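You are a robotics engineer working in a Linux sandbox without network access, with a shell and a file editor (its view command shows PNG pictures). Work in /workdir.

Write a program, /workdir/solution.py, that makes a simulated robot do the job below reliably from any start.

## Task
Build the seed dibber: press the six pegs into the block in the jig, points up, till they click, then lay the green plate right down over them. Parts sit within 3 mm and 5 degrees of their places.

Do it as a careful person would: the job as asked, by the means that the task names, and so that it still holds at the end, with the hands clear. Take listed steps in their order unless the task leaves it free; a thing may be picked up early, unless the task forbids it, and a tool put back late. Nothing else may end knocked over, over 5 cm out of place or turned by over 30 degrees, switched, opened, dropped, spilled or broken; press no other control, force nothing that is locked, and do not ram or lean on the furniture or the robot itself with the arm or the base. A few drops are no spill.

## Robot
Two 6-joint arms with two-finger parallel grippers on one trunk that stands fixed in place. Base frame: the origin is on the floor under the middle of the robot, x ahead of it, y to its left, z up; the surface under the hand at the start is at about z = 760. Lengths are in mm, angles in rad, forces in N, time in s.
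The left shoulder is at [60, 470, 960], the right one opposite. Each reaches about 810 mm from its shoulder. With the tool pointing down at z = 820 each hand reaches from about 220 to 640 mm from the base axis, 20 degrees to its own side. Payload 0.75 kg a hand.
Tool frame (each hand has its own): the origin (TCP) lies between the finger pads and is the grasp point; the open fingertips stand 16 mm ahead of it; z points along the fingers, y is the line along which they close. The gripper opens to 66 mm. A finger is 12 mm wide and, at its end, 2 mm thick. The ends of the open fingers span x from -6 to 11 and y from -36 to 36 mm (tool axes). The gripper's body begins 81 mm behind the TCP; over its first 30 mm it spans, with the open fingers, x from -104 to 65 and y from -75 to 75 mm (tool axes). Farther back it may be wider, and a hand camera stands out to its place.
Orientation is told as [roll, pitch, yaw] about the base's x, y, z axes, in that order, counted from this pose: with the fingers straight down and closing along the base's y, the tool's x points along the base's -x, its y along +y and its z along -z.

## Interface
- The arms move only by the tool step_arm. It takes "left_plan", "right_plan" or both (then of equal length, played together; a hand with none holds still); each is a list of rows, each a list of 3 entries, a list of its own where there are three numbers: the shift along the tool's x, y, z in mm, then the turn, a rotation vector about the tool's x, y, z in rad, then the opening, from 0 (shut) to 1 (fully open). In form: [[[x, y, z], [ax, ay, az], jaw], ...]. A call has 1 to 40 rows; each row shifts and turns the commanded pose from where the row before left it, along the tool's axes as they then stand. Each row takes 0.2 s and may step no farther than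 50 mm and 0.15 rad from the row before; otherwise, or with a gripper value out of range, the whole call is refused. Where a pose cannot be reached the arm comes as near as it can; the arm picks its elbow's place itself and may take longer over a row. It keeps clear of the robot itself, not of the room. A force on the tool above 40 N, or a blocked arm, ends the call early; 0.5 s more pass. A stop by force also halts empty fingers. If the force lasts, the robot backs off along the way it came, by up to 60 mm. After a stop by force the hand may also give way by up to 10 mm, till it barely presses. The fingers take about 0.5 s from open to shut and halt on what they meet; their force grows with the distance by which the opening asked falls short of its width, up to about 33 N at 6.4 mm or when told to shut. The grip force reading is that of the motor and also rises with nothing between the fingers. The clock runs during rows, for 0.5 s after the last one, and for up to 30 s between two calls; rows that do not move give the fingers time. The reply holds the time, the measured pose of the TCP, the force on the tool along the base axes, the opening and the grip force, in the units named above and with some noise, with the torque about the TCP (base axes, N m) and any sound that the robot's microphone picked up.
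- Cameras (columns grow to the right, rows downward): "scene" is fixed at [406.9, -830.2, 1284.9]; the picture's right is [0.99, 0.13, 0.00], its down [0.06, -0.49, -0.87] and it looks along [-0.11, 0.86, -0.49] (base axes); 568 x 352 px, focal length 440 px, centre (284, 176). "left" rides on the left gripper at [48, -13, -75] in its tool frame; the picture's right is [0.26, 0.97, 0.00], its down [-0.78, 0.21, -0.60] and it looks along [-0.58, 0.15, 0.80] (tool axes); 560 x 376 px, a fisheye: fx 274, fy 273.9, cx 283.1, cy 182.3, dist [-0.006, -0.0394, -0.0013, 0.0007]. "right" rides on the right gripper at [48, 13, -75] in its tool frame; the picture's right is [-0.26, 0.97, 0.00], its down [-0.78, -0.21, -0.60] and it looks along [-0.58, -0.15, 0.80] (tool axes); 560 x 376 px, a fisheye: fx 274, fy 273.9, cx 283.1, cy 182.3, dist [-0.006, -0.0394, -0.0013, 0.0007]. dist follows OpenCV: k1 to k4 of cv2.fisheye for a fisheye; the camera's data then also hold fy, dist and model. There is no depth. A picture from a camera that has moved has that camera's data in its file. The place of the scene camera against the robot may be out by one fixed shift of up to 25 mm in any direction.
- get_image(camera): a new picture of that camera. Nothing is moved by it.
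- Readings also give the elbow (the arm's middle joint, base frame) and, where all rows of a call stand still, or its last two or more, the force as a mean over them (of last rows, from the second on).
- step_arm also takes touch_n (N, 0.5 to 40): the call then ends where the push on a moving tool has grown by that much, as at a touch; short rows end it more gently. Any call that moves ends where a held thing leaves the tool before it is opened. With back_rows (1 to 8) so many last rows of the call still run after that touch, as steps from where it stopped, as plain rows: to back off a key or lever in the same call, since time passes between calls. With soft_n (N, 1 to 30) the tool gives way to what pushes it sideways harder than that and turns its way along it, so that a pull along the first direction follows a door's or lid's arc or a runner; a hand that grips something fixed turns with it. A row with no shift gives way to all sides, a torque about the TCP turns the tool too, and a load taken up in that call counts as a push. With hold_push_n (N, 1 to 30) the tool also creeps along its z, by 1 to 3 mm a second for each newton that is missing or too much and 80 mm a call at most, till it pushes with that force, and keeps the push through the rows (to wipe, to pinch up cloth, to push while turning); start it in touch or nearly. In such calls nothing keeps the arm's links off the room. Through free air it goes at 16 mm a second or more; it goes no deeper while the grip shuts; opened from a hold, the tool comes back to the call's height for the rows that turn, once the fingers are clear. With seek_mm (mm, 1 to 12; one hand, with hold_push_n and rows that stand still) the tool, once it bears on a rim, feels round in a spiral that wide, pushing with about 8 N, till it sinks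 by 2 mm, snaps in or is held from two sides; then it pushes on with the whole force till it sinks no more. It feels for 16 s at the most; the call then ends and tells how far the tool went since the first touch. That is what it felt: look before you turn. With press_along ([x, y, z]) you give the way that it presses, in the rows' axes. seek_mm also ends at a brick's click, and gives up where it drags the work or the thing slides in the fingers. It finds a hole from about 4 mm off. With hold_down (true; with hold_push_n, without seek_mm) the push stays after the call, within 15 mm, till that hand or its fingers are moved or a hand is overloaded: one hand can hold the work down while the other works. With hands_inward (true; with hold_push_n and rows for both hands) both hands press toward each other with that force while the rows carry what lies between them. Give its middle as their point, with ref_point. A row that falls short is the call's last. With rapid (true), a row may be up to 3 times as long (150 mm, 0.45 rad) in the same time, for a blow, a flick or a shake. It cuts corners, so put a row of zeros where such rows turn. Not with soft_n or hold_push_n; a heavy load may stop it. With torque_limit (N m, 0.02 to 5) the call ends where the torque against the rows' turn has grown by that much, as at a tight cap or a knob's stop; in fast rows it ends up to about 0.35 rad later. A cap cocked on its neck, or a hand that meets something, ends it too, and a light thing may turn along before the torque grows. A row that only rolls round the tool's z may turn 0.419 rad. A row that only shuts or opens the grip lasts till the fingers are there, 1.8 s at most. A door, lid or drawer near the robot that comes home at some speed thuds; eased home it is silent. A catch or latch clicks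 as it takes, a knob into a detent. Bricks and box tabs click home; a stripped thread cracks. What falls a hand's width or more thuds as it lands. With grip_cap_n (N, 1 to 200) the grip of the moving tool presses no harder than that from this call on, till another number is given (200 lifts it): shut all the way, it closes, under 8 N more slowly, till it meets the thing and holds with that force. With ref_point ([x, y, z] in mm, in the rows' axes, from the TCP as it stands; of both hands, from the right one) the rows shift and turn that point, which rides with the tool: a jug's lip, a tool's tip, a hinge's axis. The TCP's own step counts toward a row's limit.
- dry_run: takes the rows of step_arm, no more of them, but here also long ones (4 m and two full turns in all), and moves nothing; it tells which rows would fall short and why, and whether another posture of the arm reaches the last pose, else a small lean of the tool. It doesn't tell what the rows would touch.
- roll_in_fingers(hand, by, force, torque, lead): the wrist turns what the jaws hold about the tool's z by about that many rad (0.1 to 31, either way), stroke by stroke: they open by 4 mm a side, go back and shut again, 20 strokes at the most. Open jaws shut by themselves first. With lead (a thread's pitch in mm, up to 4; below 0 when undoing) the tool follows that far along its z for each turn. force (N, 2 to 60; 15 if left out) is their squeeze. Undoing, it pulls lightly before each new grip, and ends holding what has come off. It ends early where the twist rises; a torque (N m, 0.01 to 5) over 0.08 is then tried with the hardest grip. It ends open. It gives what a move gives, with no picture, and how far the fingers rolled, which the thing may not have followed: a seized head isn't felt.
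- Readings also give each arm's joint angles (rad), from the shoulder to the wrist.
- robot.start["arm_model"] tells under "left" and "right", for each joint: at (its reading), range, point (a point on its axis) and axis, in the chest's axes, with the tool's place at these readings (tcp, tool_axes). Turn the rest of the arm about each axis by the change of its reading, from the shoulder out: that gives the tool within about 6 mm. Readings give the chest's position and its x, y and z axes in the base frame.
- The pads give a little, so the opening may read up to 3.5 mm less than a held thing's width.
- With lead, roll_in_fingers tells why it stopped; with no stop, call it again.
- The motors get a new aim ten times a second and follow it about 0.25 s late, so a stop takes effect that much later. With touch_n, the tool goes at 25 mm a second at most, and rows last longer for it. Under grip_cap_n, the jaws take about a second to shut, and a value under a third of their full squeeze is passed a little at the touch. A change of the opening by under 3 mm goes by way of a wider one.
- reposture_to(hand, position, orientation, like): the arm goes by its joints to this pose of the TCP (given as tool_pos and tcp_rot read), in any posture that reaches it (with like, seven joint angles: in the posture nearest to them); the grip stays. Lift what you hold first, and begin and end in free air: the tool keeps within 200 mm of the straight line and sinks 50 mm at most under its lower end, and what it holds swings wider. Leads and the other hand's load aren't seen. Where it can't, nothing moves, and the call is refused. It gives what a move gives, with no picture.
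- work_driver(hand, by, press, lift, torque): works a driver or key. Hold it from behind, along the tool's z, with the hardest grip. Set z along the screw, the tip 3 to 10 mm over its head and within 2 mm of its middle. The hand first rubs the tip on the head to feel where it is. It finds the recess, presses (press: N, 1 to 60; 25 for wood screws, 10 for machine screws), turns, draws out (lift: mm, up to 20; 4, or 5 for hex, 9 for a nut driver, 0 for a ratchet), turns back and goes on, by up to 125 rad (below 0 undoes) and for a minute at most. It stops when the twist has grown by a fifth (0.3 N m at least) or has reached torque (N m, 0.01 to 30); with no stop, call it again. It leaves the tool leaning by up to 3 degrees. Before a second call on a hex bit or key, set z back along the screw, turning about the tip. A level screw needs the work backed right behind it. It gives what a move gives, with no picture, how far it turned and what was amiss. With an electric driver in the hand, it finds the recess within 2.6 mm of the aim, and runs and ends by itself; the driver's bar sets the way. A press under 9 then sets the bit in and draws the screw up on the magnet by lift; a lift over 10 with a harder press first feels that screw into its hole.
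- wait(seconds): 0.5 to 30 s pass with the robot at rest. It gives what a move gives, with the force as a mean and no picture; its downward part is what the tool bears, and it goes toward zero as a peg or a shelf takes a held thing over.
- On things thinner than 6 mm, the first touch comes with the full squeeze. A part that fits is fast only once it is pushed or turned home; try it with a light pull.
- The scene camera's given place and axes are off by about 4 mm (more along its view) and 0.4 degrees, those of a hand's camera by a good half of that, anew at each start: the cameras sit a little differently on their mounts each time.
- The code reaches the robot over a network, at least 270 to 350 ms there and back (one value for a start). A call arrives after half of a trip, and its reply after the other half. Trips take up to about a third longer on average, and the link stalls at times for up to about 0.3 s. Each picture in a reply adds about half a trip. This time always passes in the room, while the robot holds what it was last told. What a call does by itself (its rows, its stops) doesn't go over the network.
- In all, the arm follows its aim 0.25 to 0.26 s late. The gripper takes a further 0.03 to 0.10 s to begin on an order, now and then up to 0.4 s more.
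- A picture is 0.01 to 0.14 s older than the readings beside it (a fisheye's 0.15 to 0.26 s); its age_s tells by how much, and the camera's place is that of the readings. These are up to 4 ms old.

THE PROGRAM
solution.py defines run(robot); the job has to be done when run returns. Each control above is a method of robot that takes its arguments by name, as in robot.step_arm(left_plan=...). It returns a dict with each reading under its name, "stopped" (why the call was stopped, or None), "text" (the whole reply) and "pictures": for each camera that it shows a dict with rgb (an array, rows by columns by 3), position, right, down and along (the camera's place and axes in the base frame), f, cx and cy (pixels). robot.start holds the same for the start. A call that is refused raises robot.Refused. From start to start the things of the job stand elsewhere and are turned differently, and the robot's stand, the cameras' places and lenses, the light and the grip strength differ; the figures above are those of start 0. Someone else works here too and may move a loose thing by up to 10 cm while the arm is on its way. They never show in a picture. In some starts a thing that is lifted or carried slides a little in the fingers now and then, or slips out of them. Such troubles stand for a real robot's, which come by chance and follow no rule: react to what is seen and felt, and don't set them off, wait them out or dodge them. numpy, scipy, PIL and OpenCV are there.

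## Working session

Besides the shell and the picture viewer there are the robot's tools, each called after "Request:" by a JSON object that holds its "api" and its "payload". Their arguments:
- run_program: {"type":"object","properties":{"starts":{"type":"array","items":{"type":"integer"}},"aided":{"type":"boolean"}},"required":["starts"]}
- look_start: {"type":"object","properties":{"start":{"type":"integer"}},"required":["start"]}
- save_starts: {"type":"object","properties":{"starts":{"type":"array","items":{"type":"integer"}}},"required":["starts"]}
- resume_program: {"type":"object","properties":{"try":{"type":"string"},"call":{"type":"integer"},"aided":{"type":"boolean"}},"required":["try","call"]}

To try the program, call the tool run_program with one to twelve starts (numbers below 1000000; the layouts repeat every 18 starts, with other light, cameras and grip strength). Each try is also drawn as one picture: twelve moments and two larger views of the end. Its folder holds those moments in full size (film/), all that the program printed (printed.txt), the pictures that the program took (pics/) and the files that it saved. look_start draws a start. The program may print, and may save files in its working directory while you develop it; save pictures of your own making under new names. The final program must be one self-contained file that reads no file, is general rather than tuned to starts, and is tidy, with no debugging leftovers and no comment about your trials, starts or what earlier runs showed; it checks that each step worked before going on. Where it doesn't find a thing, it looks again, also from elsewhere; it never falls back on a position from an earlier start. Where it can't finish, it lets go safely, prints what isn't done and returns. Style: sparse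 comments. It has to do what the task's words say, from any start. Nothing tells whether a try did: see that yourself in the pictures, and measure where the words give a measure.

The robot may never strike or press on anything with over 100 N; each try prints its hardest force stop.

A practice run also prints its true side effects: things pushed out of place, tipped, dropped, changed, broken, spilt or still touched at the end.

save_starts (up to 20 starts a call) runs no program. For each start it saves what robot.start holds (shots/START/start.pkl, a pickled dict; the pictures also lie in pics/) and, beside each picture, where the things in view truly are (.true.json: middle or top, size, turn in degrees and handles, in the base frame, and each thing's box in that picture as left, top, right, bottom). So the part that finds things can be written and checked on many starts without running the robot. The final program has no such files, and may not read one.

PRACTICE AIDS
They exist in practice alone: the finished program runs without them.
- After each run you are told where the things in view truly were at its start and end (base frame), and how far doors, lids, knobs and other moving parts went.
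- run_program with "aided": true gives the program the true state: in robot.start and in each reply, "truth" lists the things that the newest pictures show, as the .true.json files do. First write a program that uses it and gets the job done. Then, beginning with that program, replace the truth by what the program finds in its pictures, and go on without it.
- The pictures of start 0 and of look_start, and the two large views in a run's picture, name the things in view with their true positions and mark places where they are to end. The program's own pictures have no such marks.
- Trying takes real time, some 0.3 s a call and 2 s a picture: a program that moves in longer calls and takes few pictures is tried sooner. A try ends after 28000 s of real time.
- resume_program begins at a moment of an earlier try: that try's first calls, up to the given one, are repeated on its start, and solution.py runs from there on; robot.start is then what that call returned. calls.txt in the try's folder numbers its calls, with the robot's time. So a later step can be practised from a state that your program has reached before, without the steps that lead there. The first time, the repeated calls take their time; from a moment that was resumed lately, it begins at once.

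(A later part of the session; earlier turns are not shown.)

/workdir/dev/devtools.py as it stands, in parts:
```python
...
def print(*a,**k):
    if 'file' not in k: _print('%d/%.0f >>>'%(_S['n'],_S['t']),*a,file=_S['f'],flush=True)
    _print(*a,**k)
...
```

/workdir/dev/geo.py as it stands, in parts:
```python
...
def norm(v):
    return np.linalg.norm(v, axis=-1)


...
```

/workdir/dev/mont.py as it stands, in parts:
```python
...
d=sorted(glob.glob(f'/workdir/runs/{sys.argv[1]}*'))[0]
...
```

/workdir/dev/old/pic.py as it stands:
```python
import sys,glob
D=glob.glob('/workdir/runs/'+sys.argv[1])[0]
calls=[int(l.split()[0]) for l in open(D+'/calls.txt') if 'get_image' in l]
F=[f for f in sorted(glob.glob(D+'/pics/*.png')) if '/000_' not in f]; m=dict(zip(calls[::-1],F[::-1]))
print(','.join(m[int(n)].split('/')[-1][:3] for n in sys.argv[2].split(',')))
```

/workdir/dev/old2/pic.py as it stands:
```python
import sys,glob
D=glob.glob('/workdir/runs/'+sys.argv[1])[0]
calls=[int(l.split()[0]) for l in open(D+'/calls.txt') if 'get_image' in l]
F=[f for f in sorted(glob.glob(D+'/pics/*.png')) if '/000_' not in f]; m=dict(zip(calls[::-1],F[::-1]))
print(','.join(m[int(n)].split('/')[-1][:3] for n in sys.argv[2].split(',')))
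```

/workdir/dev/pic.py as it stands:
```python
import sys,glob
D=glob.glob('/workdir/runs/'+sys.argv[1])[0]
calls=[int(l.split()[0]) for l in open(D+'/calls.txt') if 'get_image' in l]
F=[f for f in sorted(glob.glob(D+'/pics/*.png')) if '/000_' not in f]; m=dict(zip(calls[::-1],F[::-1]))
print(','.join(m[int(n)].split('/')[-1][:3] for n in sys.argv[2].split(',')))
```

```bash
cd /workdir/dev; cat pegs.py plate.py; cat rs.py lg.sh mc.sh off.py stress.py
```

```text
PEG_LENGTH, TENON, PEG_RADIUS = 52.0, 12.0, 7.5
PEG_PARTS = (((0, 4.1), (1.2, 5.0), (TENON, 5.0)), ((TENON, PEG_RADIUS), (32, PEG_RADIUS), (PEG_LENGTH, 1.7)))
STATIONS = np.linspace(3, 49, 12)
STATION_RADII = np.interp(STATIONS, *np.array(PEG_PARTS[0] + PEG_PARTS[1]).T)
FINGERTIP, GRIP_POINT, GRIP_HEIGHT = np.array([3.4, 0, 16]), np.array([3.4, 0, 12.5]), 22.0


class Peg:
    support = share = score = 0

    def __init__(self, foot, axis=Z):
        self.foot, self.axis = np.array(foot, float), unit(np.array(axis, float))

    def at(self, height):
        return self.foot + np.multiply.outer(height, self.axis)

    def moved(self, T):
        return Peg(apply(T, self.foot), T[:3, :3] @ self.axis)

    def reversed(self):
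        """The peg end for end, where it covers most of the same outline."""
        return Peg(self.at(46), -self.axis)

    def frame(self):
        side = unit(np.cross(self.axis, X) if abs(self.axis[2]) > 0.7 else np.cross(Z, self.axis))
        return pose(self.foot, np.c_[np.cross(side, self.axis), side, self.axis])

    @property
    def tilt(self):
        return math.degrees(math.acos(np.clip(self.axis[2], -1, 1)))

    @property
    def upright(self):
        return self.tilt < 20


def masks(view):
    """Where the picture has the pegs' colour, and where fingers or the lens' rim hide the room."""
    if "masks" not in view.cache:
        grid = np.stack(np.meshgrid(np.arange(260, 520, 10), np.arange(-400, 300, 10), [TABLE]), -1).reshape(-1, 3)
        c = sample(view.smooth, view.pixels(grid))
        c = c[(c.min(1) > 120) & (c[:, 2] > 0.7 * c[:, 0]) & (c < view.white).all(1)]
        c = c[c[:, 1] >= np.percentile(c[:, 1], 40)] if len(c) > 20 else np.array([[1.08, 1, 0.92]])
        r, g, b = np.moveaxis(view.smooth / np.median(c / c[:, 1:2], 0) + 2, -1, 0)
        red, yellow = np.log(r / g), np.log(g / b)
        peg = ((red > 0.15) & (yellow < 1.08 * red) & (g < 125) & (r > 10)).astype(np.uint8)
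        blind = cv2.circle(np.ones_like(peg), (int(view.lens.c[0]), 100), 170, 0, -1)
        blind |= finger_area(view.lens, peg.shape, inv(view.tool) @ view.cam, view.opening)
        blind = cv2.dilate(blind, np.ones((5, 5))) & (abs(r - g) < 0.1 * g + 4) & (view.smooth.max(2) < 100)
        blind = cv2.dilate(cv2.medianBlur(blind, 5), np.ones((5, 5)))
        blind[[0, -1]] = blind[:, [0, -1]] = 1
        view.cache["masks"] = cv2.medianBlur(peg, 3), blind
    return view.cache["masks"]


def hidden(view, pts, boxes):
    out = sample(1 - masks(view)[1], view.pixels(pts)) == 0
    for T, size in boxes:
        p, eye = apply(inv(T), pts), apply(inv(T), view.cam[:3, 3])
        d = eye - p + 1e-9
        a, b = (size * [-0.5, -0.5, -1] - p) / d, (size * [0.5, 0.5, 0] - p) / d
        out |= np.maximum(np.minimum(a, b).max(-1), 1e-4) < np.maximum(a, b).min(-1)
    return out


def hulls(view, peg):
    out = []
    for part in PEG_PARTS:
        pts = np.vstack([circle(40) * r + Z * h for h, r in part])
        px = view.pixels(apply(peg.frame(), pts)).astype(np.float32)
        order = cv2.convexHull(px, returnPoints=False).ravel()
        out.append((pts[order], px[order]))
    return out


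def outline(view, peg):
    """Points of the peg's silhouette in its own frame, with their outward directions in the picture."""
    parts, pts, normals = hulls(view, peg), [], []
    for (corners, px), (_, other) in zip(parts, parts[::-1]):
        sides = np.roll(px, -1, 0) - px + 1e-9
        ends = np.cumsum(norm(sides))
        for s in np.arange(0, ends[-1], max(2.0, ends[-1] / 60)):
            i = int(np.searchsorted(ends, s))
            u = 1 - (ends[i] - s) / norm(sides[i])
            if cv2.pointPolygonTest(other, (px[i] + u * sides[i]).tolist(), True) < -1:
                pts.append(corners[i] * (1 - u) + corners[(i + 1) % len(px)] * u)
                normals.append([sides[i, 1], -sides[i, 0]])
    return np.array(pts).reshape(-1, 3), unit(np.array(normals).reshape(-1, 2))


def outline_edges(view, peg, boxes, reach):
    pts, out = outline(view, peg)
    if not len(pts):
        return pts, out, out, 0
    if "pallor" not in view.cache:
        r, g, _ = np.moveaxis(np.log(cv2.GaussianBlur(view.linear, (0, 0), 0.6) + 6), -1, 0)
        view.cache["pallor"] = 3.5 * g - 2.5 * r
    world = apply(peg.frame(), pts)
    px = view.pixels(world)
    edge = view.edges(view.cache["pallor"], px, out, reach)
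    inner, outer = (sample(view.cache["pallor"], edge + out * d) for d in (-2.5, 2))
    near_peg = sample(cv2.dilate(masks(view)[0], np.ones((5, 5))), edge - 2 * out) > 0
    open_ = ~hidden(view, world, boxes) & (sample(masks(view)[1], edge) == 0)
    open_ &= sample(view.linear[..., 1], edge + 2 * out) >= view.cache.get("darkest", 4)
    good = open_ & near_peg & (outer > inner + 0.5) & (norm(edge - px) < reach - 0.8)
    return pts[good], edge[good], out[good], open_.sum()


def fit_peg(views, peg, boxes, spread, reaches=(6, 4, 3)):
    """Fits the silhouette. spread: how far x, y, z (mm) and the two tilts (rad) may be off."""
    T, x, spread = peg.frame() @ pose(Z * 22), np.zeros(5), np.array(spread, float)

    def frame(x):
        d = x * spread
        return pose(d[:3]) @ T @ pose(R=rot([d[3], d[4], 0])) @ pose(-Z * 22)
    for reach in reaches:
        now = Peg([0, 0, 0]).moved(frame(x))
        spin = inv(frame(x)) @ now.frame()
        edges = [outline_edges(v, now, boxes, reach) for v in views]

        def errors(x):
            gaps = [((v.pixels(apply(frame(x) @ spin, p)) - e) * n).sum(1) for v, (p, e, n, _) in zip(views, edges)]
            gaps = np.concatenate(gaps) / 0.5
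            return np.r_[x, np.sign(gaps) * np.sqrt(np.log1p(gaps ** 2))]
        result = least_squares(errors, x, max_nfev=12, x_scale="jac")
        x = result.x
    fitted = Peg([0, 0, 0]).moved(frame(x))
    fitted.support = int((abs(result.fun[5:]) < 1.1).sum())
    fitted.share = fitted.support / max(1, sum(e[3] for e in edges))
    fitted.score = fitted.support * fitted.share
    return fitted


def clearly_best(likely, others):
    best = max(others, key=lambda peg: peg.score)
    LOG("   wide", round(likely.score), round(best.score), round(best.share, 2), best.foot - likely.foot)
    return best if best.share > 0.6 and best.score > 1.5 * likely.score + 3 else likely


def refit_peg(view, peg, boxes):
    """The resting peg as this view shows it, or None if it isn't there."""
    spread = (3, 3, 0.01, 1e-4, 1e-4) if peg.upright else (3, 3, 1, 0.15, 1e-4)

    def fit(shift):
        return fit_peg([view], peg.moved(pose(shift)), boxes, spread, (9, 5, 3))
    fitted = fit(0 * X)
    if fitted.share < 0.6:
        fitted = clearly_best(fitted, map(fit, np.vstack([8 * circle(6), 16 * circle(12)])))
    if fitted.support >= 10 and fitted.share > 0.3:
        return fitted
    LOG("weak fit", fitted.support, fitted.share)
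    return peg if sample(masks(view)[0], view.pixels(peg.at(STATIONS[4:11]))).mean() > 0.8 else None


def held_peg(view, mount, expected):
    """The peg between the fingers, in the tool's frame."""
    close = copy.copy(view)
    clear = np.zeros(view.img.shape[:2], np.uint8)
    close.cam, close.cache = mount, {"masks": (clear + 1, clear), "darkest": 10}

    def best(turn):
        fits = {slide: fit_peg([close], Peg(expected.foot - view.tool[2, :3] * slide, expected.axis), [],
                               (2, 0.6, 1.5, 0.003, turn), (12, 6, 3)) for slide in (0, 5, -5)}
        return fits[max(fits, key=lambda slide: fits[slide].support - 0.7 * abs(slide))]
    straight, turned = best(0.004), best(0.08)
    peg = turned if turned.support > 1.3 * straight.support + 4 else straight
    if peg.share < 0.7:
        axes = [rot(Y * turn) @ expected.axis for turn in np.linspace(-1.4, 1.4, 9)]
        guesses = [Peg(GRIP_POINT - height * axis, axis) for axis in axes for height in (GRIP_HEIGHT, TENON)]
        peg = clearly_best(peg, (fit_peg([close], g, [], (3, 0.6, 3, 0.003, 0.15), (12, 6, 3)) for g in guesses))
    LOG("   held", expected.foot, "->", peg.foot - expected.foot, (peg.axis - expected.axis) * 57.3, straight.support, turned.support)
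    return peg if peg.support >= 10 else expected


def absent(view, peg, boxes):
    pts = peg.at(STATIONS[3:9])
    open_ = ~hidden(view, pts, boxes) & (norm(pts - view.cam[:3, 3]) < 280)
    return open_.all() and not sample(cv2.dilate(masks(view)[0], np.ones((7, 7))), view.pixels(pts)).any()


def find_pegs(views, boxes, known=()):
    """All pegs, in any attitude, that at least two of the views agree on, apart from the known ones."""
    axes = np.vstack([circle(n) * math.sin(t) + Z * math.cos(t)
                      for t, n in ((0, 1), (0.4, 8), (0.8, 12), (1.2, 16), (math.pi / 2, 24))])
    depth, left, blobs = [], [], []
    for view in views:
        peg, blind = masks(view)
        depth.append((ndimage.distance_transform_edt(peg | blind)
                      - ndimage.distance_transform_edt(1 - (peg | blind))).astype(np.float32))
        left.append(peg.copy())
        _, labels, stats, middles = cv2.connectedComponentsWithStats(peg)
        for i in range(1, len(stats)):
            p = view.on_plane(middles[i], TABLE + 25)
            far = norm(p - view.cam[:3, 3])
            if far < 420 and 45 < stats[i, 4] * (far / view.lens.f[0]) ** 2 < 1100 and 200 < p[0] < 680:
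                blobs.append((far, view, left[-1], np.nonzero(labels == i), middles[i]))

    def judge(feet, directions):
        pts = feet[:, None] + directions[:, None] * STATIONS[:, None]
        votes = []
        for view, inside, fresh in zip(views, depth, left):
            px, far = view.pixels(pts), norm(pts - view.cam[:3, 3])
            short = np.clip(0.6 * STATION_RADII - (sample(inside, px) + 0.7) * far / view.lens.f[0], 0, 9)
            score = sample(fresh, px) - short / 4
            votes.append((score * (~hidden(view, pts, boxes) & (far < 420))).mean(1))
        return np.array(votes)

    def explain(peg):
        for view, fresh in zip(views, left):
            for _, px in hulls(view, peg):
                cv2.fillConvexPoly(fresh, px.round().astype(np.int32), 0)
                cv2.polylines(fresh, [px.round().astype(np.int32)], True, 0, 3)
    for peg in known:
        explain(peg)
    found = []
    for _, view, fresh, area, middle in sorted(blobs, key=lambda b: b[0]):
        if fresh[area].mean() < 0.7:
            continue
        centres = np.array([view.on_plane(middle, TABLE + h) for h in np.arange(7.5, 56, 3)])
        directions = np.tile(axes, (len(centres), 1))
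        feet = np.repeat(centres, len(axes), 0) - 25 * directions
        totals = judge(feet, directions).sum(0)
        if totals.max() < 0.5:
            continue
        kinds = (True, directions[:, 2] > 0.99, directions[:, 2] < 0.01)
        guesses = [Peg(feet[i], directions[i]) for i in {np.where(kind, totals, -99).argmax() for kind in kinds}]
        for reaches in ((7, 5), (5, 3)):
            guesses += [g.reversed() for g in guesses if g.tilt > 50]
            peg = max((fit_peg(views, g, boxes, (5, 5, 5, 0.3, 0.3), reaches) for g in guesses), key=lambda p: p.support)
            guesses = [Peg(peg.at(h), peg.axis) for h in ((0,) if peg.share > 0.7 else (0, -6, 6))]
        votes = judge(peg.foot[None], peg.axis[None])
        if (votes > 0.3).sum() >= 2 and votes.sum() > 0.8 and peg.share > 0.45:
            found.append(peg)
            explain(peg)
    return found


def shifted(T, x):
    return T @ pose(x[:3], rot(x[3:] / 50))


def plate_face(view):
    """Where the picture shows the plate's face, without the darker walls."""
    if "face" not in view.cache:
        green, level = PLATE.coloured(view.smooth).astype(np.uint8), view.smooth[..., 1]
        top = cv2.dilate(cv2.erode(green, np.ones((5, 5))) * level, np.ones((25, 25)))
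        view.cache["face"] = green * ((level > 0.72 * top) & (top > 0))
    return view.cache["face"]


def plate_edges(holes):
    """Points on the edges of the plate's face and their directions away from it."""
    edges = [((out / 2 + u * np.cross(Z, out)) * PLATE.size, out) for out, n in ((X, 12), (Y, 24), (-X, 12), (-Y, 24))
             for u in np.linspace(-0.45, 0.45, n)]
    edges += [(hole + PLATE.bore * out, -out) for hole in PLATE.holes for out in circle(12) if holes]
    return np.array(edges).swapaxes(0, 1)


def fit_plate(views, T, spread, pegs=(), reaches=(16, 8, 3)):
    """The plate's pose from the edges of its face, and the share of them that the views confirm."""
    pts, away = plate_edges(not pegs)
    x, spread = np.zeros(6), np.array(spread, float)
    guides = [cv2.GaussianBlur(1 - plate_face(view).astype(np.float32), (0, 0), 1) for view in views]
    covers = [masks(view)[1].copy() for view in views]
    for (view, cover), peg in itertools.product(zip(views, covers), pegs):
        for _, px in hulls(view, peg):
            cv2.fillConvexPoly(cover, px.round().astype(np.int32), 1)
            cv2.polylines(cover, [px.round().astype(np.int32)], True, 1, 7)
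    for reach in reaches:
        marks = []
        for view, guide, cover in zip(views, guides, covers):
            px, ahead = (view.pixels(apply(shifted(T, x * spread), pts + d)) for d in (0, np.cross(Z, away)))
            out = unit(ahead - px + 1e-9)[:, ::-1] * [-1, 1]
            edge = view.edges(guide, px, out, reach)
            good = (sample(guide, edge + 2 * out) > sample(guide, edge - 2.5 * out) + 0.5) & (sample(cover, edge) == 0)
            marks.append((view, pts[good], edge[good], out[good]))

        def errors(x):
            gaps = [((v.pixels(apply(shifted(T, x * spread), p)) - e) * n).sum(1) for v, p, e, n in marks]
            gaps = np.concatenate(gaps) * 5 / reach
            return np.r_[x, np.sign(gaps) * np.sqrt(np.log1p(gaps ** 2))]
        result = least_squares(errors, x, max_nfev=20)
        x = result.x
    return shifted(T, x * spread), (abs(result.fun[6:]) < 1.3).sum() / len(pts) / len(views)


def rivals(T):
    """The pose itself, and those one hole along, which fit much of the same picture."""
    return [T @ pose(X * shift) for shift in PLATE.holes[::2, 0]]


def refit_plate(view, T):
    fits = [fit_plate([view], guess, [5] * 6) for guess in rivals(T) + [pose(-8 * Z) @ T]]
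    T, share = max(fits, key=lambda fit: fit[1])
    LOG("   shares", np.array([fit[1] for fit in fits]) * 10)
    return T if share > 0.4 else None


def find_plate(view):
    fits = []
    for contour in cv2.findContours(plate_face(view), cv2.RETR_EXTERNAL, cv2.CHAIN_APPROX_NONE)[0]:
        flat = view.on_plane(contour[:, 0], PLATE.top)
        middle, sides, turn = cv2.minAreaRect(flat[:, :2].astype(np.float32))
        if min(sides) < 25 or not 70 < max(sides) < 190 or norm(flat - view.cam[:3, 3]).min() > 350:
            continue
        level = pose([*middle, PLATE.top], rot(Z * math.radians(turn + 90 * (sides[0] < sides[1]))))
        signs = np.array([[1, 1, 0], [1, -1, 0], [-1, 1, 0], [-1, -1, 0]])
        corners = contour[(apply(inv(level), flat) @ signs.T).argmax(0), 0]
        for tilt in (0, -25, 25):
            x = least_squares(lambda x: (view.pixels(apply(shifted(level, x), signs * PLATE.size / 2)) - corners).ravel(),
                              [0, 0, 0, tilt, 0, 0]).x
            fits.append(fit_plate([view], shifted(level, x), [10] * 6, reaches=(8, 5, 3)))
        fits.append(fit_plate([view], level, [10] * 6))
    T, share = max(fits, key=lambda fit: fit[1], default=(None, 0))
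    LOG("find_plate", round(share, 2))
    return T if share > 0.45 else None
import sys,glob,re
for d in sorted(glob.glob(f'/workdir/runs/{sys.argv[1]}_*'),key=lambda d:int(d.split('start')[1])):
    L=open(d+'/log.txt').read().split('\n'); c=lambda k:sum(k in l for l in L); n=int(d.split('start')[1])
    print('==',d.split('/')[-1],'lay',n%18,L[-2].split()[0] if len(L)>1 else '','found',c(' found '),'plans',c(' plan '),'nudges',c(' nudged '),'cone',c(' measure '),'appr',c(' approach '))
    for l in L:
        if '>>>' in l and 'done' != l.split()[-1] or 'not done' in l or (len(sys.argv)>2 and re.search(sys.argv[2],l)): print('    ',l[:200])
#!/bin/bash
awk -F/ -v a=$2 -v b=$3 '$1>=a && $1<=b' /workdir/runs/$1/log.txt | grep -v ' seek \[' | cut -c1-${4:-200}
#!/bin/bash
# montage by call numbers
cd /workdir/dev; python3 mont.py $1 $(python3 pic.py $1 $2) $3 $4
import pickle,time,json,glob,sys,os
from PIL import Image
LOG=print
for _f in ('geo.py','calib.py','pegs.py','plate.py','arm.py','bench.py','plan.py'): exec(compile(open('/workdir/dev/'+_f).read(),_f,'exec'))
np.set_printoptions(precision=1,suppress=True,linewidth=180)
SH={'left':np.array([60,470,960.]),'right':np.array([60,-470,960.])}
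GAINS={}
def setgains(d):
    for h in SIDES:
        p=json.load(open(f'{d}/pics/000_{h}.json')); p['rgb']=np.array(Image.open(f'{d}/pics/000_{h}.png').convert('RGB')); GAINS[h]=colour_gains(h,p)
def mk(h,pic,w=66): return View(h,pic,ik(SH[h],cam_pose(pic)@inv(MOUNT[h])),w,GAINS[h])
def pics(run):
    d=sorted(glob.glob(f'/workdir/runs/{run}*'))[-1] if not os.path.isdir(f'/workdir/runs/{run}') else f'/workdir/runs/{run}'; out=[]
    for f in sorted(glob.glob(d+'/pics/*.png')):
        h=f.split('_')[-1][:-4]
        if h=='scene': continue
        p=json.load(open(f[:-4]+'.json')); p['rgb']=np.array(Image.open(f).convert('RGB')); out.append((os.path.basename(f)[:-4],h,p))
    out[0],out[1]=out[1],out[0]; setgains(d)
    return out
def nums(s): return [np.array(m.split(),float) for m in re.findall(r'\[([-\d. e]+)\]',s)]
class Run:
    def __init__(s,run):
        s.D=D=glob.glob('/workdir/runs/'+run)[0]; s.log=open(D+'/log.txt').read().strip().split('\n')
        setgains(D); s.ck={int(f.split('/c')[-1][:-4]):f for f in glob.glob(D+'/c*.pkl')}
        calls=[int(l.split()[0]) for l in open(D+'/calls.txt') if 'get_image' in l]
        F=[f for f in sorted(glob.glob(D+'/pics/*.png')) if '/000_' not in f]; s.m=dict(zip(calls[::-1],F[::-1]))
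    def state(s,n): return pickle.load(open(s.ck[max([k for k in s.ck if k<=n] or [min(s.ck)])],'rb'))
    def view(s,n,w=66):
        d=s.state(n); s.cal=cal=Calibration(SH); cal.x=d['x']; f=s.m[n]; h=f.split('_')[-1][:-4]
        p=json.load(open(f[:-4]+'.json')); p['rgb']=np.array(Image.open(f).convert('RGB')); v=mk(h,p,w); cal.locate(v)
        s.boxes=[(cal.place(b), b.size) for b in BOARDS] + [(raised(cal.place(BLOCK), -12), JIG)]
        return v
def callno(l): return int(l.split('/')[0])
def runs(pat): return [d.split('/')[-1] for d in sorted(glob.glob('/workdir/runs/'+pat))]
def overlay(v,f,boxes,half=45,z=5):
    pts,e,o,k=outline_edges(v,f,boxes,3); x0,y0=np.maximum((v.pixels(f.at(26))-half).astype(int),0)
    im=(255*(v.img/255)**.8); a,b=masks(v); im[b>0]=im[b>0]*.6+[0,0,80]
    im=np.pad(im,((0,2*half),(0,2*half),(0,0)))
    im=cv2.resize(im[y0:y0+2*half,x0:x0+2*half].astype(np.uint8),None,fx=z,fy=z,interpolation=cv2.INTER_CUBIC)
    for c in cv2.findContours(a,cv2.RETR_LIST,cv2.CHAIN_APPROX_NONE)[0]: cv2.polylines(im,[((c[:,0]-[x0,y0]+.5)*z).astype(np.int32)],True,(255,255,0),1)
    for _,px in hulls(v,f): cv2.polylines(im,[((px-[x0,y0]+.5)*z).astype(np.int32)],True,(0,255,255),1)
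    for q in e: cv2.circle(im,tuple(((q-[x0,y0]+.5)*z).astype(int).tolist()),2,(255,0,0),-1)
    return im
_T=dict(u=None,picks=0,plates=0,rng=None,armed=False)
def _rng(J):
    if _T['rng'] is None:
        _T['rng']=r=np.random.default_rng(int(abs(J.left.robot.start['left_tool_pos'][0])*1000)); _T['drop']=r.integers(1,7); _T['shift']=r.integers(1,6)
    return _T['rng']
def tamper(k):
    if _T['u'] is not None:
        rows=k.get('left_plan') or k.get('right_plan'); i=int(_T['u']*len(rows)); _T['u']=None
        for r in rows[i:i+3]: r[2]=_T['w']
        n=len(rows)-i
        rows+= [[[0,0,0],[0,0,0],_T['w']] for _ in range(max(0,3-n))]+[[[0,0,0],[0,0,0],0] for _ in range(3)]
        del rows[40:]
        LOG('>>> TEST drop at row',i,'of',i+n)
_swing=Arm.swing
def swing(s,goal):
    if _T['armed'] and len(s.load):
        _T['armed']=False; _T['u']=_T['rng'].random()*.9; _T['w']=.33 if s.held else 1.
    _swing(s,goal)
Arm.swing=swing
_pick=Job.pick
def pick(J,arm,peg,grip):
    r=_rng(J); _T['picks']+=1
    if _T['picks']==_T['shift'] and peg.foot[2]<770:
        for _ in range(50):
            d=circle(36)[r.integers(36)]*r.uniform(8,100)
            if min(box_distance(peg.foot+d,*b) for b in J.boxes)>25 and all(norm(p.foot-peg.foot-d)>30 for p in J.pegs if p is not peg) and np.isfinite(arm.strain(pose(d)@peg.frame()@grip)) and peg.foot[0]+d[0]>290:
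                peg.foot=peg.foot+d; LOG('>>> TEST shift',d); break
    _pick(J,arm,peg,grip)
    if _T['picks']>=_T['drop']: _T['armed']=True; _T['drop']=99
Job.pick=pick
_pg=Job.plate_grip
def plate_grip(J):
    r=_rng(J); _T['plates']+=1
    if _T['plates']==1:
        d=circle(36)[r.integers(18,36)]*r.uniform(8,100); J.plate=pose(d)@J.plate@pose(R=rot(Z*r.normal()*.2)); LOG('>>> TEST plate shift',d); _T['armed']=True
    return _pg(J)
Job.plate_grip=plate_grip
_gap=Job.plate_gap
def plate_gap(J):
    g=_gap(J)
    if not _T.get('gap'): _T['gap']=1; LOG('>>> TEST gap'); return 5
    return g
Job.plate_gap=plate_gap
```

```bash
cd /workdir/dev; grep -n "laid\|lowered" ../runs/028_start42/log.txt | head -20; echo; grep -h " laid " ../runs/0{17,18,23,27,28}_*/log.txt | cut -c1-100 | head -70; ./lg.sh 028_start44 85 135
```

```text
140:173/378 lowered [0.2 0.1 6.7] 5.0959088314148175
142:180/391 laid [-0.6  0.5  1.5] [-0.6  0.8 -0. ] 0.5
151:201/437 laid [-0.9 -0.2  1.4] [-0.5  1.2 -0.1] 0.45
159:221/480 laid [-1.1 -0.1  1.9] [-0.7  1.3 -0.2] 0.42
169:243/528 laid [-1.4 -0.7  2.4] [-0.9  1.5 -0.3] 0.41
177:263/571 laid [-1.3 -0.6  2.8] [-1.1  1.8 -0.4] 0.37
185:283/613 laid [-1.3 -0.1  2.3] [-0.9  1.6 -0.4] 0.41
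194:304/659 laid [-1.2 -0.5  2.9] [-1.1  1.8 -0.3] 0.4
202:324/703 laid [-1.4 -0.1  2.5] [-0.9  1.8 -0.4] 0.39
211:345/748 laid [-1.2  0.1  2. ] [-0.7  1.4 -0.3] 0.43
219:365/792 laid [-1.2  0.2  2.3] [-0.8  1.5 -0.4] 0.42
227:385/835 laid [-1.3  0.1  2.6] [-0.7  1.9 -0.3] 0.41
235:405/878 laid [-1.6 -0.2  2.9] [-1.3  1.9 -0.5] 0.35
244:426/925 laid [-1.6 -0.2  3.1] [-1.3  2.  -0.4] 0.35
252:446/968 laid [-1.3  0.2  2.8] [-0.7  1.7 -0.4] 0.4

178/398 laid [ 0.1 -0.5 -1.4] [ 0.8 -0.4  0.3] 90
221/491 laid [ 0.7 -1.4 -0.7] [ 0.5  1.  -0.1] 91
172/351 laid [ 0.2 -1.9 -0.3] [0.6 0.5 1.3] 79
165/343 laid [ 0.6 -1.5  0.1] [0.9 1.1 0.3] 92
173/381 laid [-0.7 -1.2 -1.6] [ 1.1 -0.1 -0.7] 90
165/354 laid [ 0.9 -1.2 -0.7] [1.4 0.3 0.3] 98
155/339 laid [-0.5  0.7  0.6] [-0.3  0.5  0.2] 0.56
178/370 laid [-0.8 -0.5  0.2] [0.2 0.1 0.5] 0.55
186/398 laid [-0.6  0.6  0.2] [-0.3  0.1  0.5] 0.59
167/350 laid [ 0.4 -0.2  0.1] [-0.1  0.2 -0.3] 0.49
200/430 laid [1.8 1.7 0.7] [ 0.3  0.1 -0.5] 0.56
184/404 laid [ 0.7 -0.1  0.3] [-1.4 -0.1 -0.1] 0.55
160/344 laid [-0.3  0.1  0.6] [-0.3  0.7 -0.1] 0.58
164/346 laid [-0.3  0.4  0. ] [-0.4 -0.3  0. ] 0.55
172/354 laid [-1.9  0.7 -1.1] [-0.2  0.3  0.5] 0.45
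179/378 laid [0.6 1.  0.2] [-0.   0.1 -0. ] 0.62
170/368 laid [0.5 0.6 0.5] [-0.3  0.6  0.3] 0.59
215/440 laid [-0.6  0.8  0.6] [-0.3  0.5  0.3] 0.6
195/439 laid [1.4 0.4 0.4] [-0.2  0.7  0.2] 0.57
217/463 laid [-0.8 -0.1  0.6] [-0.2  0.4  0.1] 0.58
161/358 laid [1.4 1.6 0.3] [-0.1  0.5 -0.3] 0.54
160/345 laid [-0.3  0.   0.2] [0.1 0.5 0.3] 0.53
255/530 laid [ 1.5 -0.6  0.2] [-0.3  0.6 -0.4] 0.53
167/366 laid [0.3 1.  0.3] [-0.1  0.4 -0.5] 0.6
179/383 laid [ 1.  -1.5  0.1] [ 0.3 -0.  -0.3] 0.47
212/458 laid [-0.5  0.1  0.4] [-0.3  0.7 -0.4] 0.57
174/374 laid [-0.6 -1.1  0.5] [0.3 1.  0.4] 0.48
233/501 laid [1.3 0.4 0.6] [-0.3  0.6 -0. ] 0.58
235/491 laid [-0.  -0.2 -0.1] [-0.3  0.4 -0.4] 0.55
163/349 laid [ 0.4 -0.   0.2] [-0.   0.4  0.5] 0.52
174/382 laid [-0.1  0.9  0.3] [-0.2 -0.  -0. ] 0.62
180/391 laid [-0.6  0.5  1.5] [-0.6  0.8 -0. ] 0.5
201/437 laid [-0.9 -0.2  1.4] [-0.5  1.2 -0.1] 0.45
221/480 laid [-1.1 -0.1  1.9] [-0.7  1.3 -0.2] 0.42
243/528 laid [-1.4 -0.7  2.4] [-0.9  1.5 -0.3] 0.41
263/571 laid [-1.3 -0.6  2.8] [-1.1  1.8 -0.4] 0.37
283/613 laid [-1.3 -0.1  2.3] [-0.9  1.6 -0.4] 0.41
304/659 laid [-1.2 -0.5  2.9] [-1.1  1.8 -0.3] 0.4
324/703 laid [-1.4 -0.1  2.5] [-0.9  1.8 -0.4] 0.39
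345/748 laid [-1.2  0.1  2. ] [-0.7  1.4 -0.3] 0.43
365/792 laid [-1.2  0.2  2.3] [-0.8  1.5 -0.4] 0.42
385/835 laid [-1.3  0.1  2.6] [-0.7  1.9 -0.3] 0.41
405/878 laid [-1.6 -0.2  2.9] [-1.3  1.9 -0.5] 0.35
426/925 laid [-1.6 -0.2  3.1] [-1.3  2.  -0.4] 0.35
446/968 laid [-1.3  0.2  2.8] [-0.7  1.7 -0.4] 0.4
222/446 laid [-0.7 -1.7  0.3] [-0.3  0.4 -0.7] 0.56
200/412 laid [-0.5  0.9  0.4] [0.4 0.5 0. ] 0.47
226/474 laid [-0.5  0.6  0.5] [-0.3  0.5  0.1] 0.58
164/341 laid [0.9 0.5 0.7] [-0.3  0.2 -0.1] 0.56
161/346 laid [ 0.4  0.3 -1.2] [-2.1 -0.1 -0.1] 0.53
174/356 laid [ 0.4 -0.6 -0.1] [-0.7 -0.2 -0.3] 0.56
174/368 laid [0.7 0.9 0.5] [-0.3  0.3 -0.1] 0.6
85/183 approach [ 0.2 -0.2  0.9] [0.  0.  0.2]
86/183 pick [-1.8  0.2 -0. ] 40 0.75 [ 2.6 -0.8  0.6]
87/186 approach [-0.8 -2.   1.2] [-1.2 -1.7  0.5]
88/189 approach [ 0.1  0.1 -1. ] [-0.2 -0.4 -0.5]
89/189 pick [-1.9  0.3 -0. ] 38 0.73 [ 0.3 -0.2 -0.8]
94/198    held [10.8 -0.  31.7] -> [-1.9  0.1  2. ] [ 0.1  0.  -0. ] 46 46
95/201 approach [ 0.5  1.6 -1.6] [ 0.3  0.8 -0.9]
96/203 approach [-0.8 -0.8 -1.6] [ 0.2 -0.5 -0.4]
97/206 approach [ 0.4  0.4 -2. ] [ 0.6 -0.4 -0.7]
98/208 entered [ 0.4 -2.2 -1.1] [-1.0, 1.8, 3.6] [-0.4  0.   0. ]
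99/210 press 4 [ 0.9 -2.6  0.5] [-0.1  3.  -5.  -4.6 -9.4  5.4] [ 0.4 -2.3  3.6  1.   2.6 -0.8] [3.71, -5.53, 9.49] 0 13.5
100/212 press 7 [-0.2  0.  -0.2] [-1.4 -1.5  3.7  4.4 -3.2 -7.1] [ 0.5 -4.2  5.9  3.3  7.9 -3.5] [4.55, -7.75, 10.82] 0 13.5
101/212    wide 19 28 0.81 [-3.4  1.1 -3.1]
101/212    held [ 8.9  0.1 33.7] -> [ 1.2 -1.1  3.8] [ 0.   0.2 -0. ] 30 35
101/212 nudged 6.4 True
102/215 press 6 [-0.1  0.2  2.4] [-0.1 -1.7 -5.4  0.5  9.7  4.8] [ 1.2  0.6 -1.3 -4.   1.3  4.8] [-1.26, 1.65, 9.4] 0 13.5
103/216 press 12 [ 0.2 -0.3  2. ] [ 0.3 -1.1 -4.8 -1.   5.5  5.5] [ 1.2 -0.1  0.4 -4.2 -1.   2.3] [-1.78, 1.44, 14.44] 0 13.5
104/218 press 16 [-1.3  1.8 -1. ] [-0.  -0.4  1.7  0.6  9.8  0.1] [ 1.1 -0.9  1.9 -3.6 -1.5 -0.6] [-3.2, 2.94, 15.41] 0 13.5
105/220 press 17 [ -3.2   3.4 -11.3] [-1.8 13.2  3.3  3.4  9.4 -0.8] [ 1.1  0.   1.4 -4.  -7.5 -0.6] [-0.44, -0.95, 14.86] 0 13.6
107/221    held [10.2  0.1 37.4] -> [-7.9  0.3 -8.4] [ 7.9  0.1 -2.2] 10 27
109/224 --- checkpoint [1, 2, 3, 5] [2, 3, 5]
113/236 measure 1 [-0.6  1.8  3.5] [-0.7  0.9 57.3] 10 0.2222222222222222
113/236 >>> Setback: the peg is not in its hole
113/236 
113/236 --- checkpoint [2, 3, 5] [2, 3, 5]
122/255 found [430.3 -60.9 783.4] [-0.7  1.3  9.9] 159 0.9085714285714286
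122/255 --- checkpoint [1, 2, 3, 5] [2, 3, 5]
124/259 measure 1 [-0.1  1.8  2.4] [-1.2  0.3 57.3] 12 0.2608695652173913
124/259 >>> Setback: the peg is not in its hole
124/259 
124/259 --- checkpoint [2, 3, 5] [2, 3, 5]
128/266 found [430.6 -61.2 783.5] [-0.7  1.3  9.9] 84 0.9438202247191011
128/266 --- checkpoint [1, 2, 3, 5] [2, 3, 5]
130/272 measure 1 [-0.4  0.4  7.6] [-2.9  3.4 57.1] 41 0.803921568627451
131/275 approach [ 0.  -0.4  0.9] [ 0.1 -0.2  0.4]
133/278 press 8 [ 0.1  0.  -0.7] [-0.6 -1.5  3.9  1.7 -5.  -5.9] [-0.1  0.8 -1.6  0.7  1.5  2. ] [-3.73, -3.53, 10.11] 3 12.7
134/280 press 14 [ 0.3  0.2 -1.5] [-0.2  2.2 -1.4  0.3 -1.1 -2. ] [ 0.2  1.7 -3.4 -0.1  3.7  4.9] [-0.19, 0.25, 15.19] 3 12.7
135/282 press 18 [ 0.   0.1 -2.2] [ 1.3  2.3 -2.3 -3.7  1.2  1.1] [ 0.3  1.2 -2.3 -0.2  3.4  5.8] [2.5, 3.44, 18.3] 3 12.7
```

```bash
cd /workdir/dev; cat mont.py; ./mc.sh 028_start44 94,101,107,113,124,130; ./lg.sh 028_start44 135 150; ./lg.sh 028_start44 78 85
```

```text
import sys,glob
from PIL import Image,ImageDraw
d=sorted(glob.glob(f'/workdir/runs/{sys.argv[1]}*'))[0]
F=sorted(glob.glob(d+'/pics/*.png')); sel=eval('F['+sys.argv[2]+']') if ':' in sys.argv[2] else [f for n in sys.argv[2].split(',') for f in F if f.split('/')[-1].startswith('%03d'%int(n))]
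box=tuple(map(int,sys.argv[3].split(','))) if len(sys.argv)>3 else (0,0,560,376); z=float(sys.argv[4]) if len(sys.argv)>4 else 1
w,h=int((box[2]-box[0])*z),int((box[3]-box[1])*z); c=min(len(sel),max(1,1700//w))
W=Image.new('RGB',(w*c,h*((len(sel)+c-1)//c)))
for i,f in enumerate(sel):
    m=Image.open(f).convert('RGB').crop(box).resize((w,h),Image.BICUBIC).point(lambda v:255*(v/255)**0.75); ImageDraw.Draw(m).text((3,3),f.split('/')[-1],fill=(255,0,0)); W.paste(m,(w*(i%c),h*(i//c)))
W.save('/workdir/pics/m1.png')
135/282 press 18 [ 0.   0.1 -2.2] [ 1.3  2.3 -2.3 -3.7  1.2  1.1] [ 0.3  1.2 -2.3 -0.2  3.4  5.8] [2.5, 3.44, 18.3] 3 12.7
136/283 said ['heard: snap']
136/283 press 22 [ 0.5 -2.4 -6. ] [-1.1  6.6  0.2 -7.7  2.2 -0.6] [-0.4  0.5 -0.8  1.6  2.1  5.2] [1.55, -0.03, 21.53] 4 12.6
138/286 --- checkpoint [1, 2, 3, 5] [1, 2, 3, 5]
138/286 plan 5.4 left [410.5 151.7 774. ] 0 -> [394.4 -60.7 778. ] ('block', 0) lean 15.0 direct 0.9 0.5 0.5
142/296 pick [ 1.  -0.5 -0. ] 51 1.0 [-4.3 -0.9 50.6]
143/300 approach [-0.3 -2.6  0.9] [-0.1 -0.9  0.3]
144/303 approach [-0.9 -1.   0.8] [-0.5 -1.4  0.9]
145/303 pick [-0.3  0.2 -0. ] 45 0.9 [ 0.3 -1.7  0.6]
150/312    held [10.9  0.  33.6] -> [-1.7  0.1  1. ] [ 0.1  0.  -0. ] 47 51
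78/167 said ['heard: snap']
78/167 press 16 [-1.4 -1.3 -4.3] [ 0.2  8.4 -2.5  0.6  8.1 -0.5] [ 0.7  1.1 -2.  -2.4  0.8 -2. ] [1.26, 1.12, 14.52] 3 13.6
80/169 --- checkpoint [2, 3, 5] [2, 3, 5]
80/169 plan 6.0 left [450.7 140.  774. ] 0 -> [429.8 -61.6 778. ] ('block', 1) lean 20.0 direct 1.5 0.7 0.8
84/179 pick [ 0.4 -0.3 -0. ] 45 0.88 [-4.1 -2.8 53.9]
85/183 approach [ 0.2 -0.2  0.9] [0.  0.  0.2]
```

View /workdir/pics/m1.png

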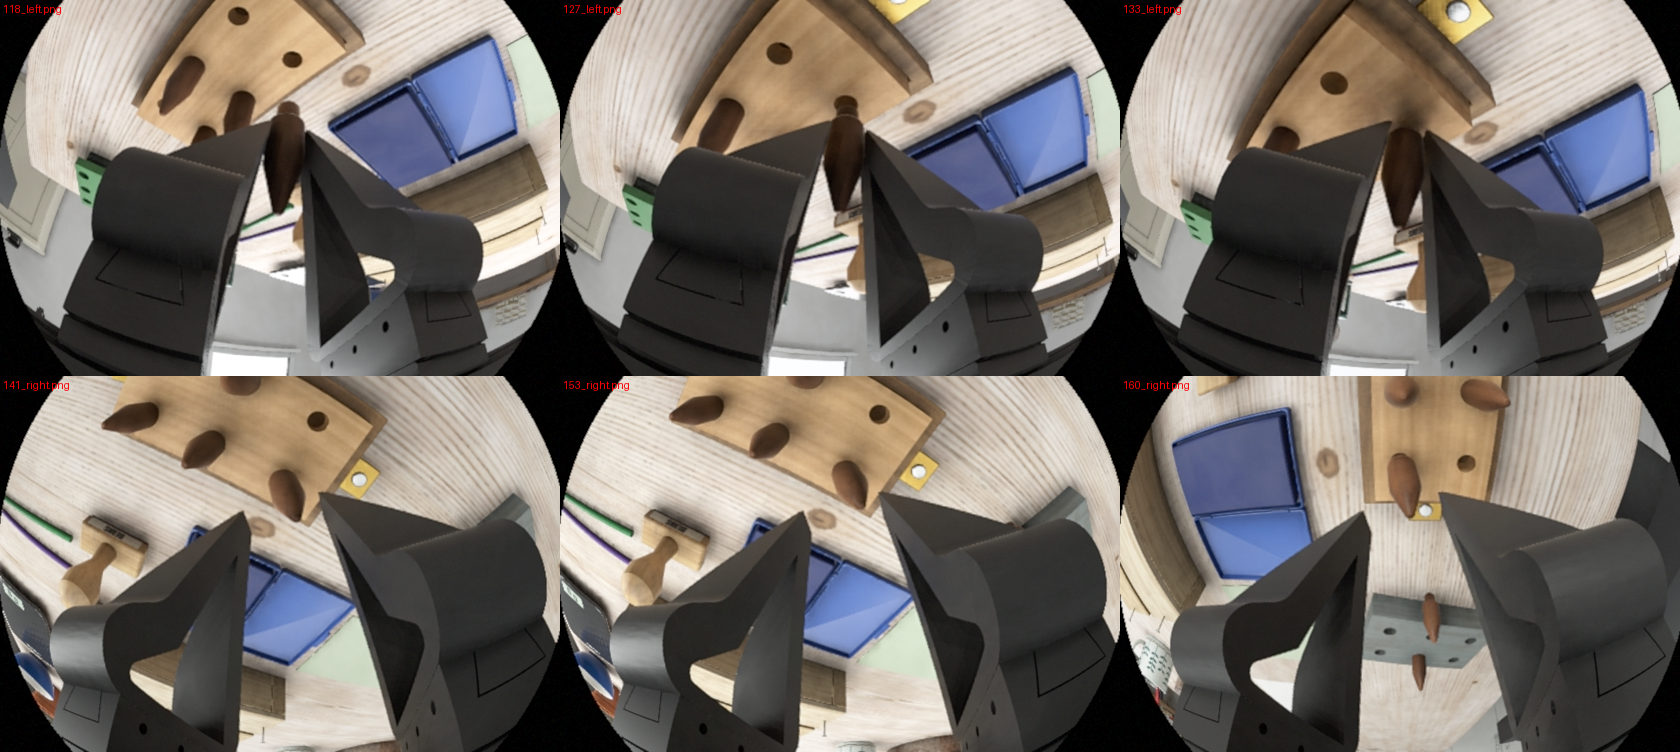

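```bash
cd /workdir/dev; grep -h " approach " ../runs/0{17,18,23,27,28}_*/log.txt | python3 -c "
import sys,re,numpy as np
m=np.array([np.array(re.findall(r'\[([-\d. e]+)\]',l)[0].split(),float) for l in sys.stdin]); n=np.linalg.norm(m,axis=1); print(len(n),np.sort(n)[::-1][:60].round(1))"
./mc.sh 028_start42 178,180,424,426; ./lg.sh 028_start42 160 205; sed -n 176,182p ../runs/028_start42/calls.txt | cut -c1-100
```

```text
1130 [95.6 79.7 78.9 19.2 14.  11.9  8.6  7.6  7.5  7.1  7.   6.8  6.7  6.7
  6.3  6.1  6.   6.   5.9  5.8  5.7  5.3  5.3  5.3  5.2  5.2  5.2  5.1
  5.1  5.1  5.   4.9  4.9  4.8  4.8  4.8  4.8  4.8  4.8  4.8  4.8  4.8
  4.7  4.7  4.7  4.7  4.6  4.6  4.6  4.5  4.5  4.5  4.5  4.5  4.4  4.4
  4.4  4.3  4.3  4.3]
161/352    shares [5.2 8.8 5.6 8.8]
161/352 plate [ 289.6 -322.7  787.1] [ -0.1  -0.2 115.5]
162/356 approach [0.8 0.1 1.9] [ 0.4 -0.1  0.7]
163/356    shares [5.  8.7 5.6 8.7]
163/356 plate [ 289.3 -322.9  787.4] [ -0.2  -0.1 115.5]
164/359 approach [0.7 0.  0.4] [1.3 0.5 0.5]
165/361 --- checkpoint [0, 1, 2, 3, 4, 5] [0, 1, 2, 3, 4, 5]
168/366    shares [4.  7.4 4.5 7.4]
168/366 held plate [3. 0. 1.] [3.2 0.  1.1] 57.8
169/369 approach [1.4 1.3 0.7] [0.6 0.6 0.3]
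170/372 approach [ 1.  -0.   1.2] [1.5 0.5 1.4]
171/372    shares [3.9 7.4 4.6 7.4]
171/372 held plate [3.2 0.  1.1] [3.2 0.  1.1] 57.8
173/378 lowered [0.2 0.1 6.7] 5.0959088314148175
175/381 --- checkpoint [0, 1, 2, 3, 4, 5] [0, 1, 2, 3, 4, 5]
180/391 laid [-0.6  0.5  1.5] [-0.6  0.8 -0. ] 0.5
182/396 approach [1.6 0.3 1.6] [ 1.  -0.1  0.8]
183/399 approach [-0.2  0.2  0.5] [0.2 0.1 0.6]
187/407 press 6 [-0.4 -0.2  0.2] [-1.4 -2.8  4.2  4.5 -3.9 -2.4] [ 0.2  0.8 -1.5 -1.3  1.3  0.2] [-0.7, 0.33, 12.09] 4 0.2
190/413 approach [-0.1  1.4  0.2] [0.4 1.9 1. ]
194/422 press 6 [0.  0.3 0.5] [-1.5 -1.7  1.4  5.5 -2.5  1.6] [ 0.6  1.1 -2.1 -2.3  3.5 -1.6] [-1.05, -1.32, 8.21] 4 0.2
194/422 >>> Setback: the plate was not right down
194/422 
197/426 --- checkpoint [0, 1, 2, 3, 4, 5] [0, 1, 2, 3, 4, 5]
201/437 laid [-0.9 -0.2  1.4] [-0.5  1.2 -0.1] 0.45
203/442 approach [ 0.5 -0.3  0.3] [ 0.4 -0.4  0.2]
176 383.2 s step_arm
177 385.3 s step_arm
178 385.6 s get_image
179 391.1 s step_arm
180 391.5 s get_image
181 394.1 s step_arm
182 396.5 s step_arm
```

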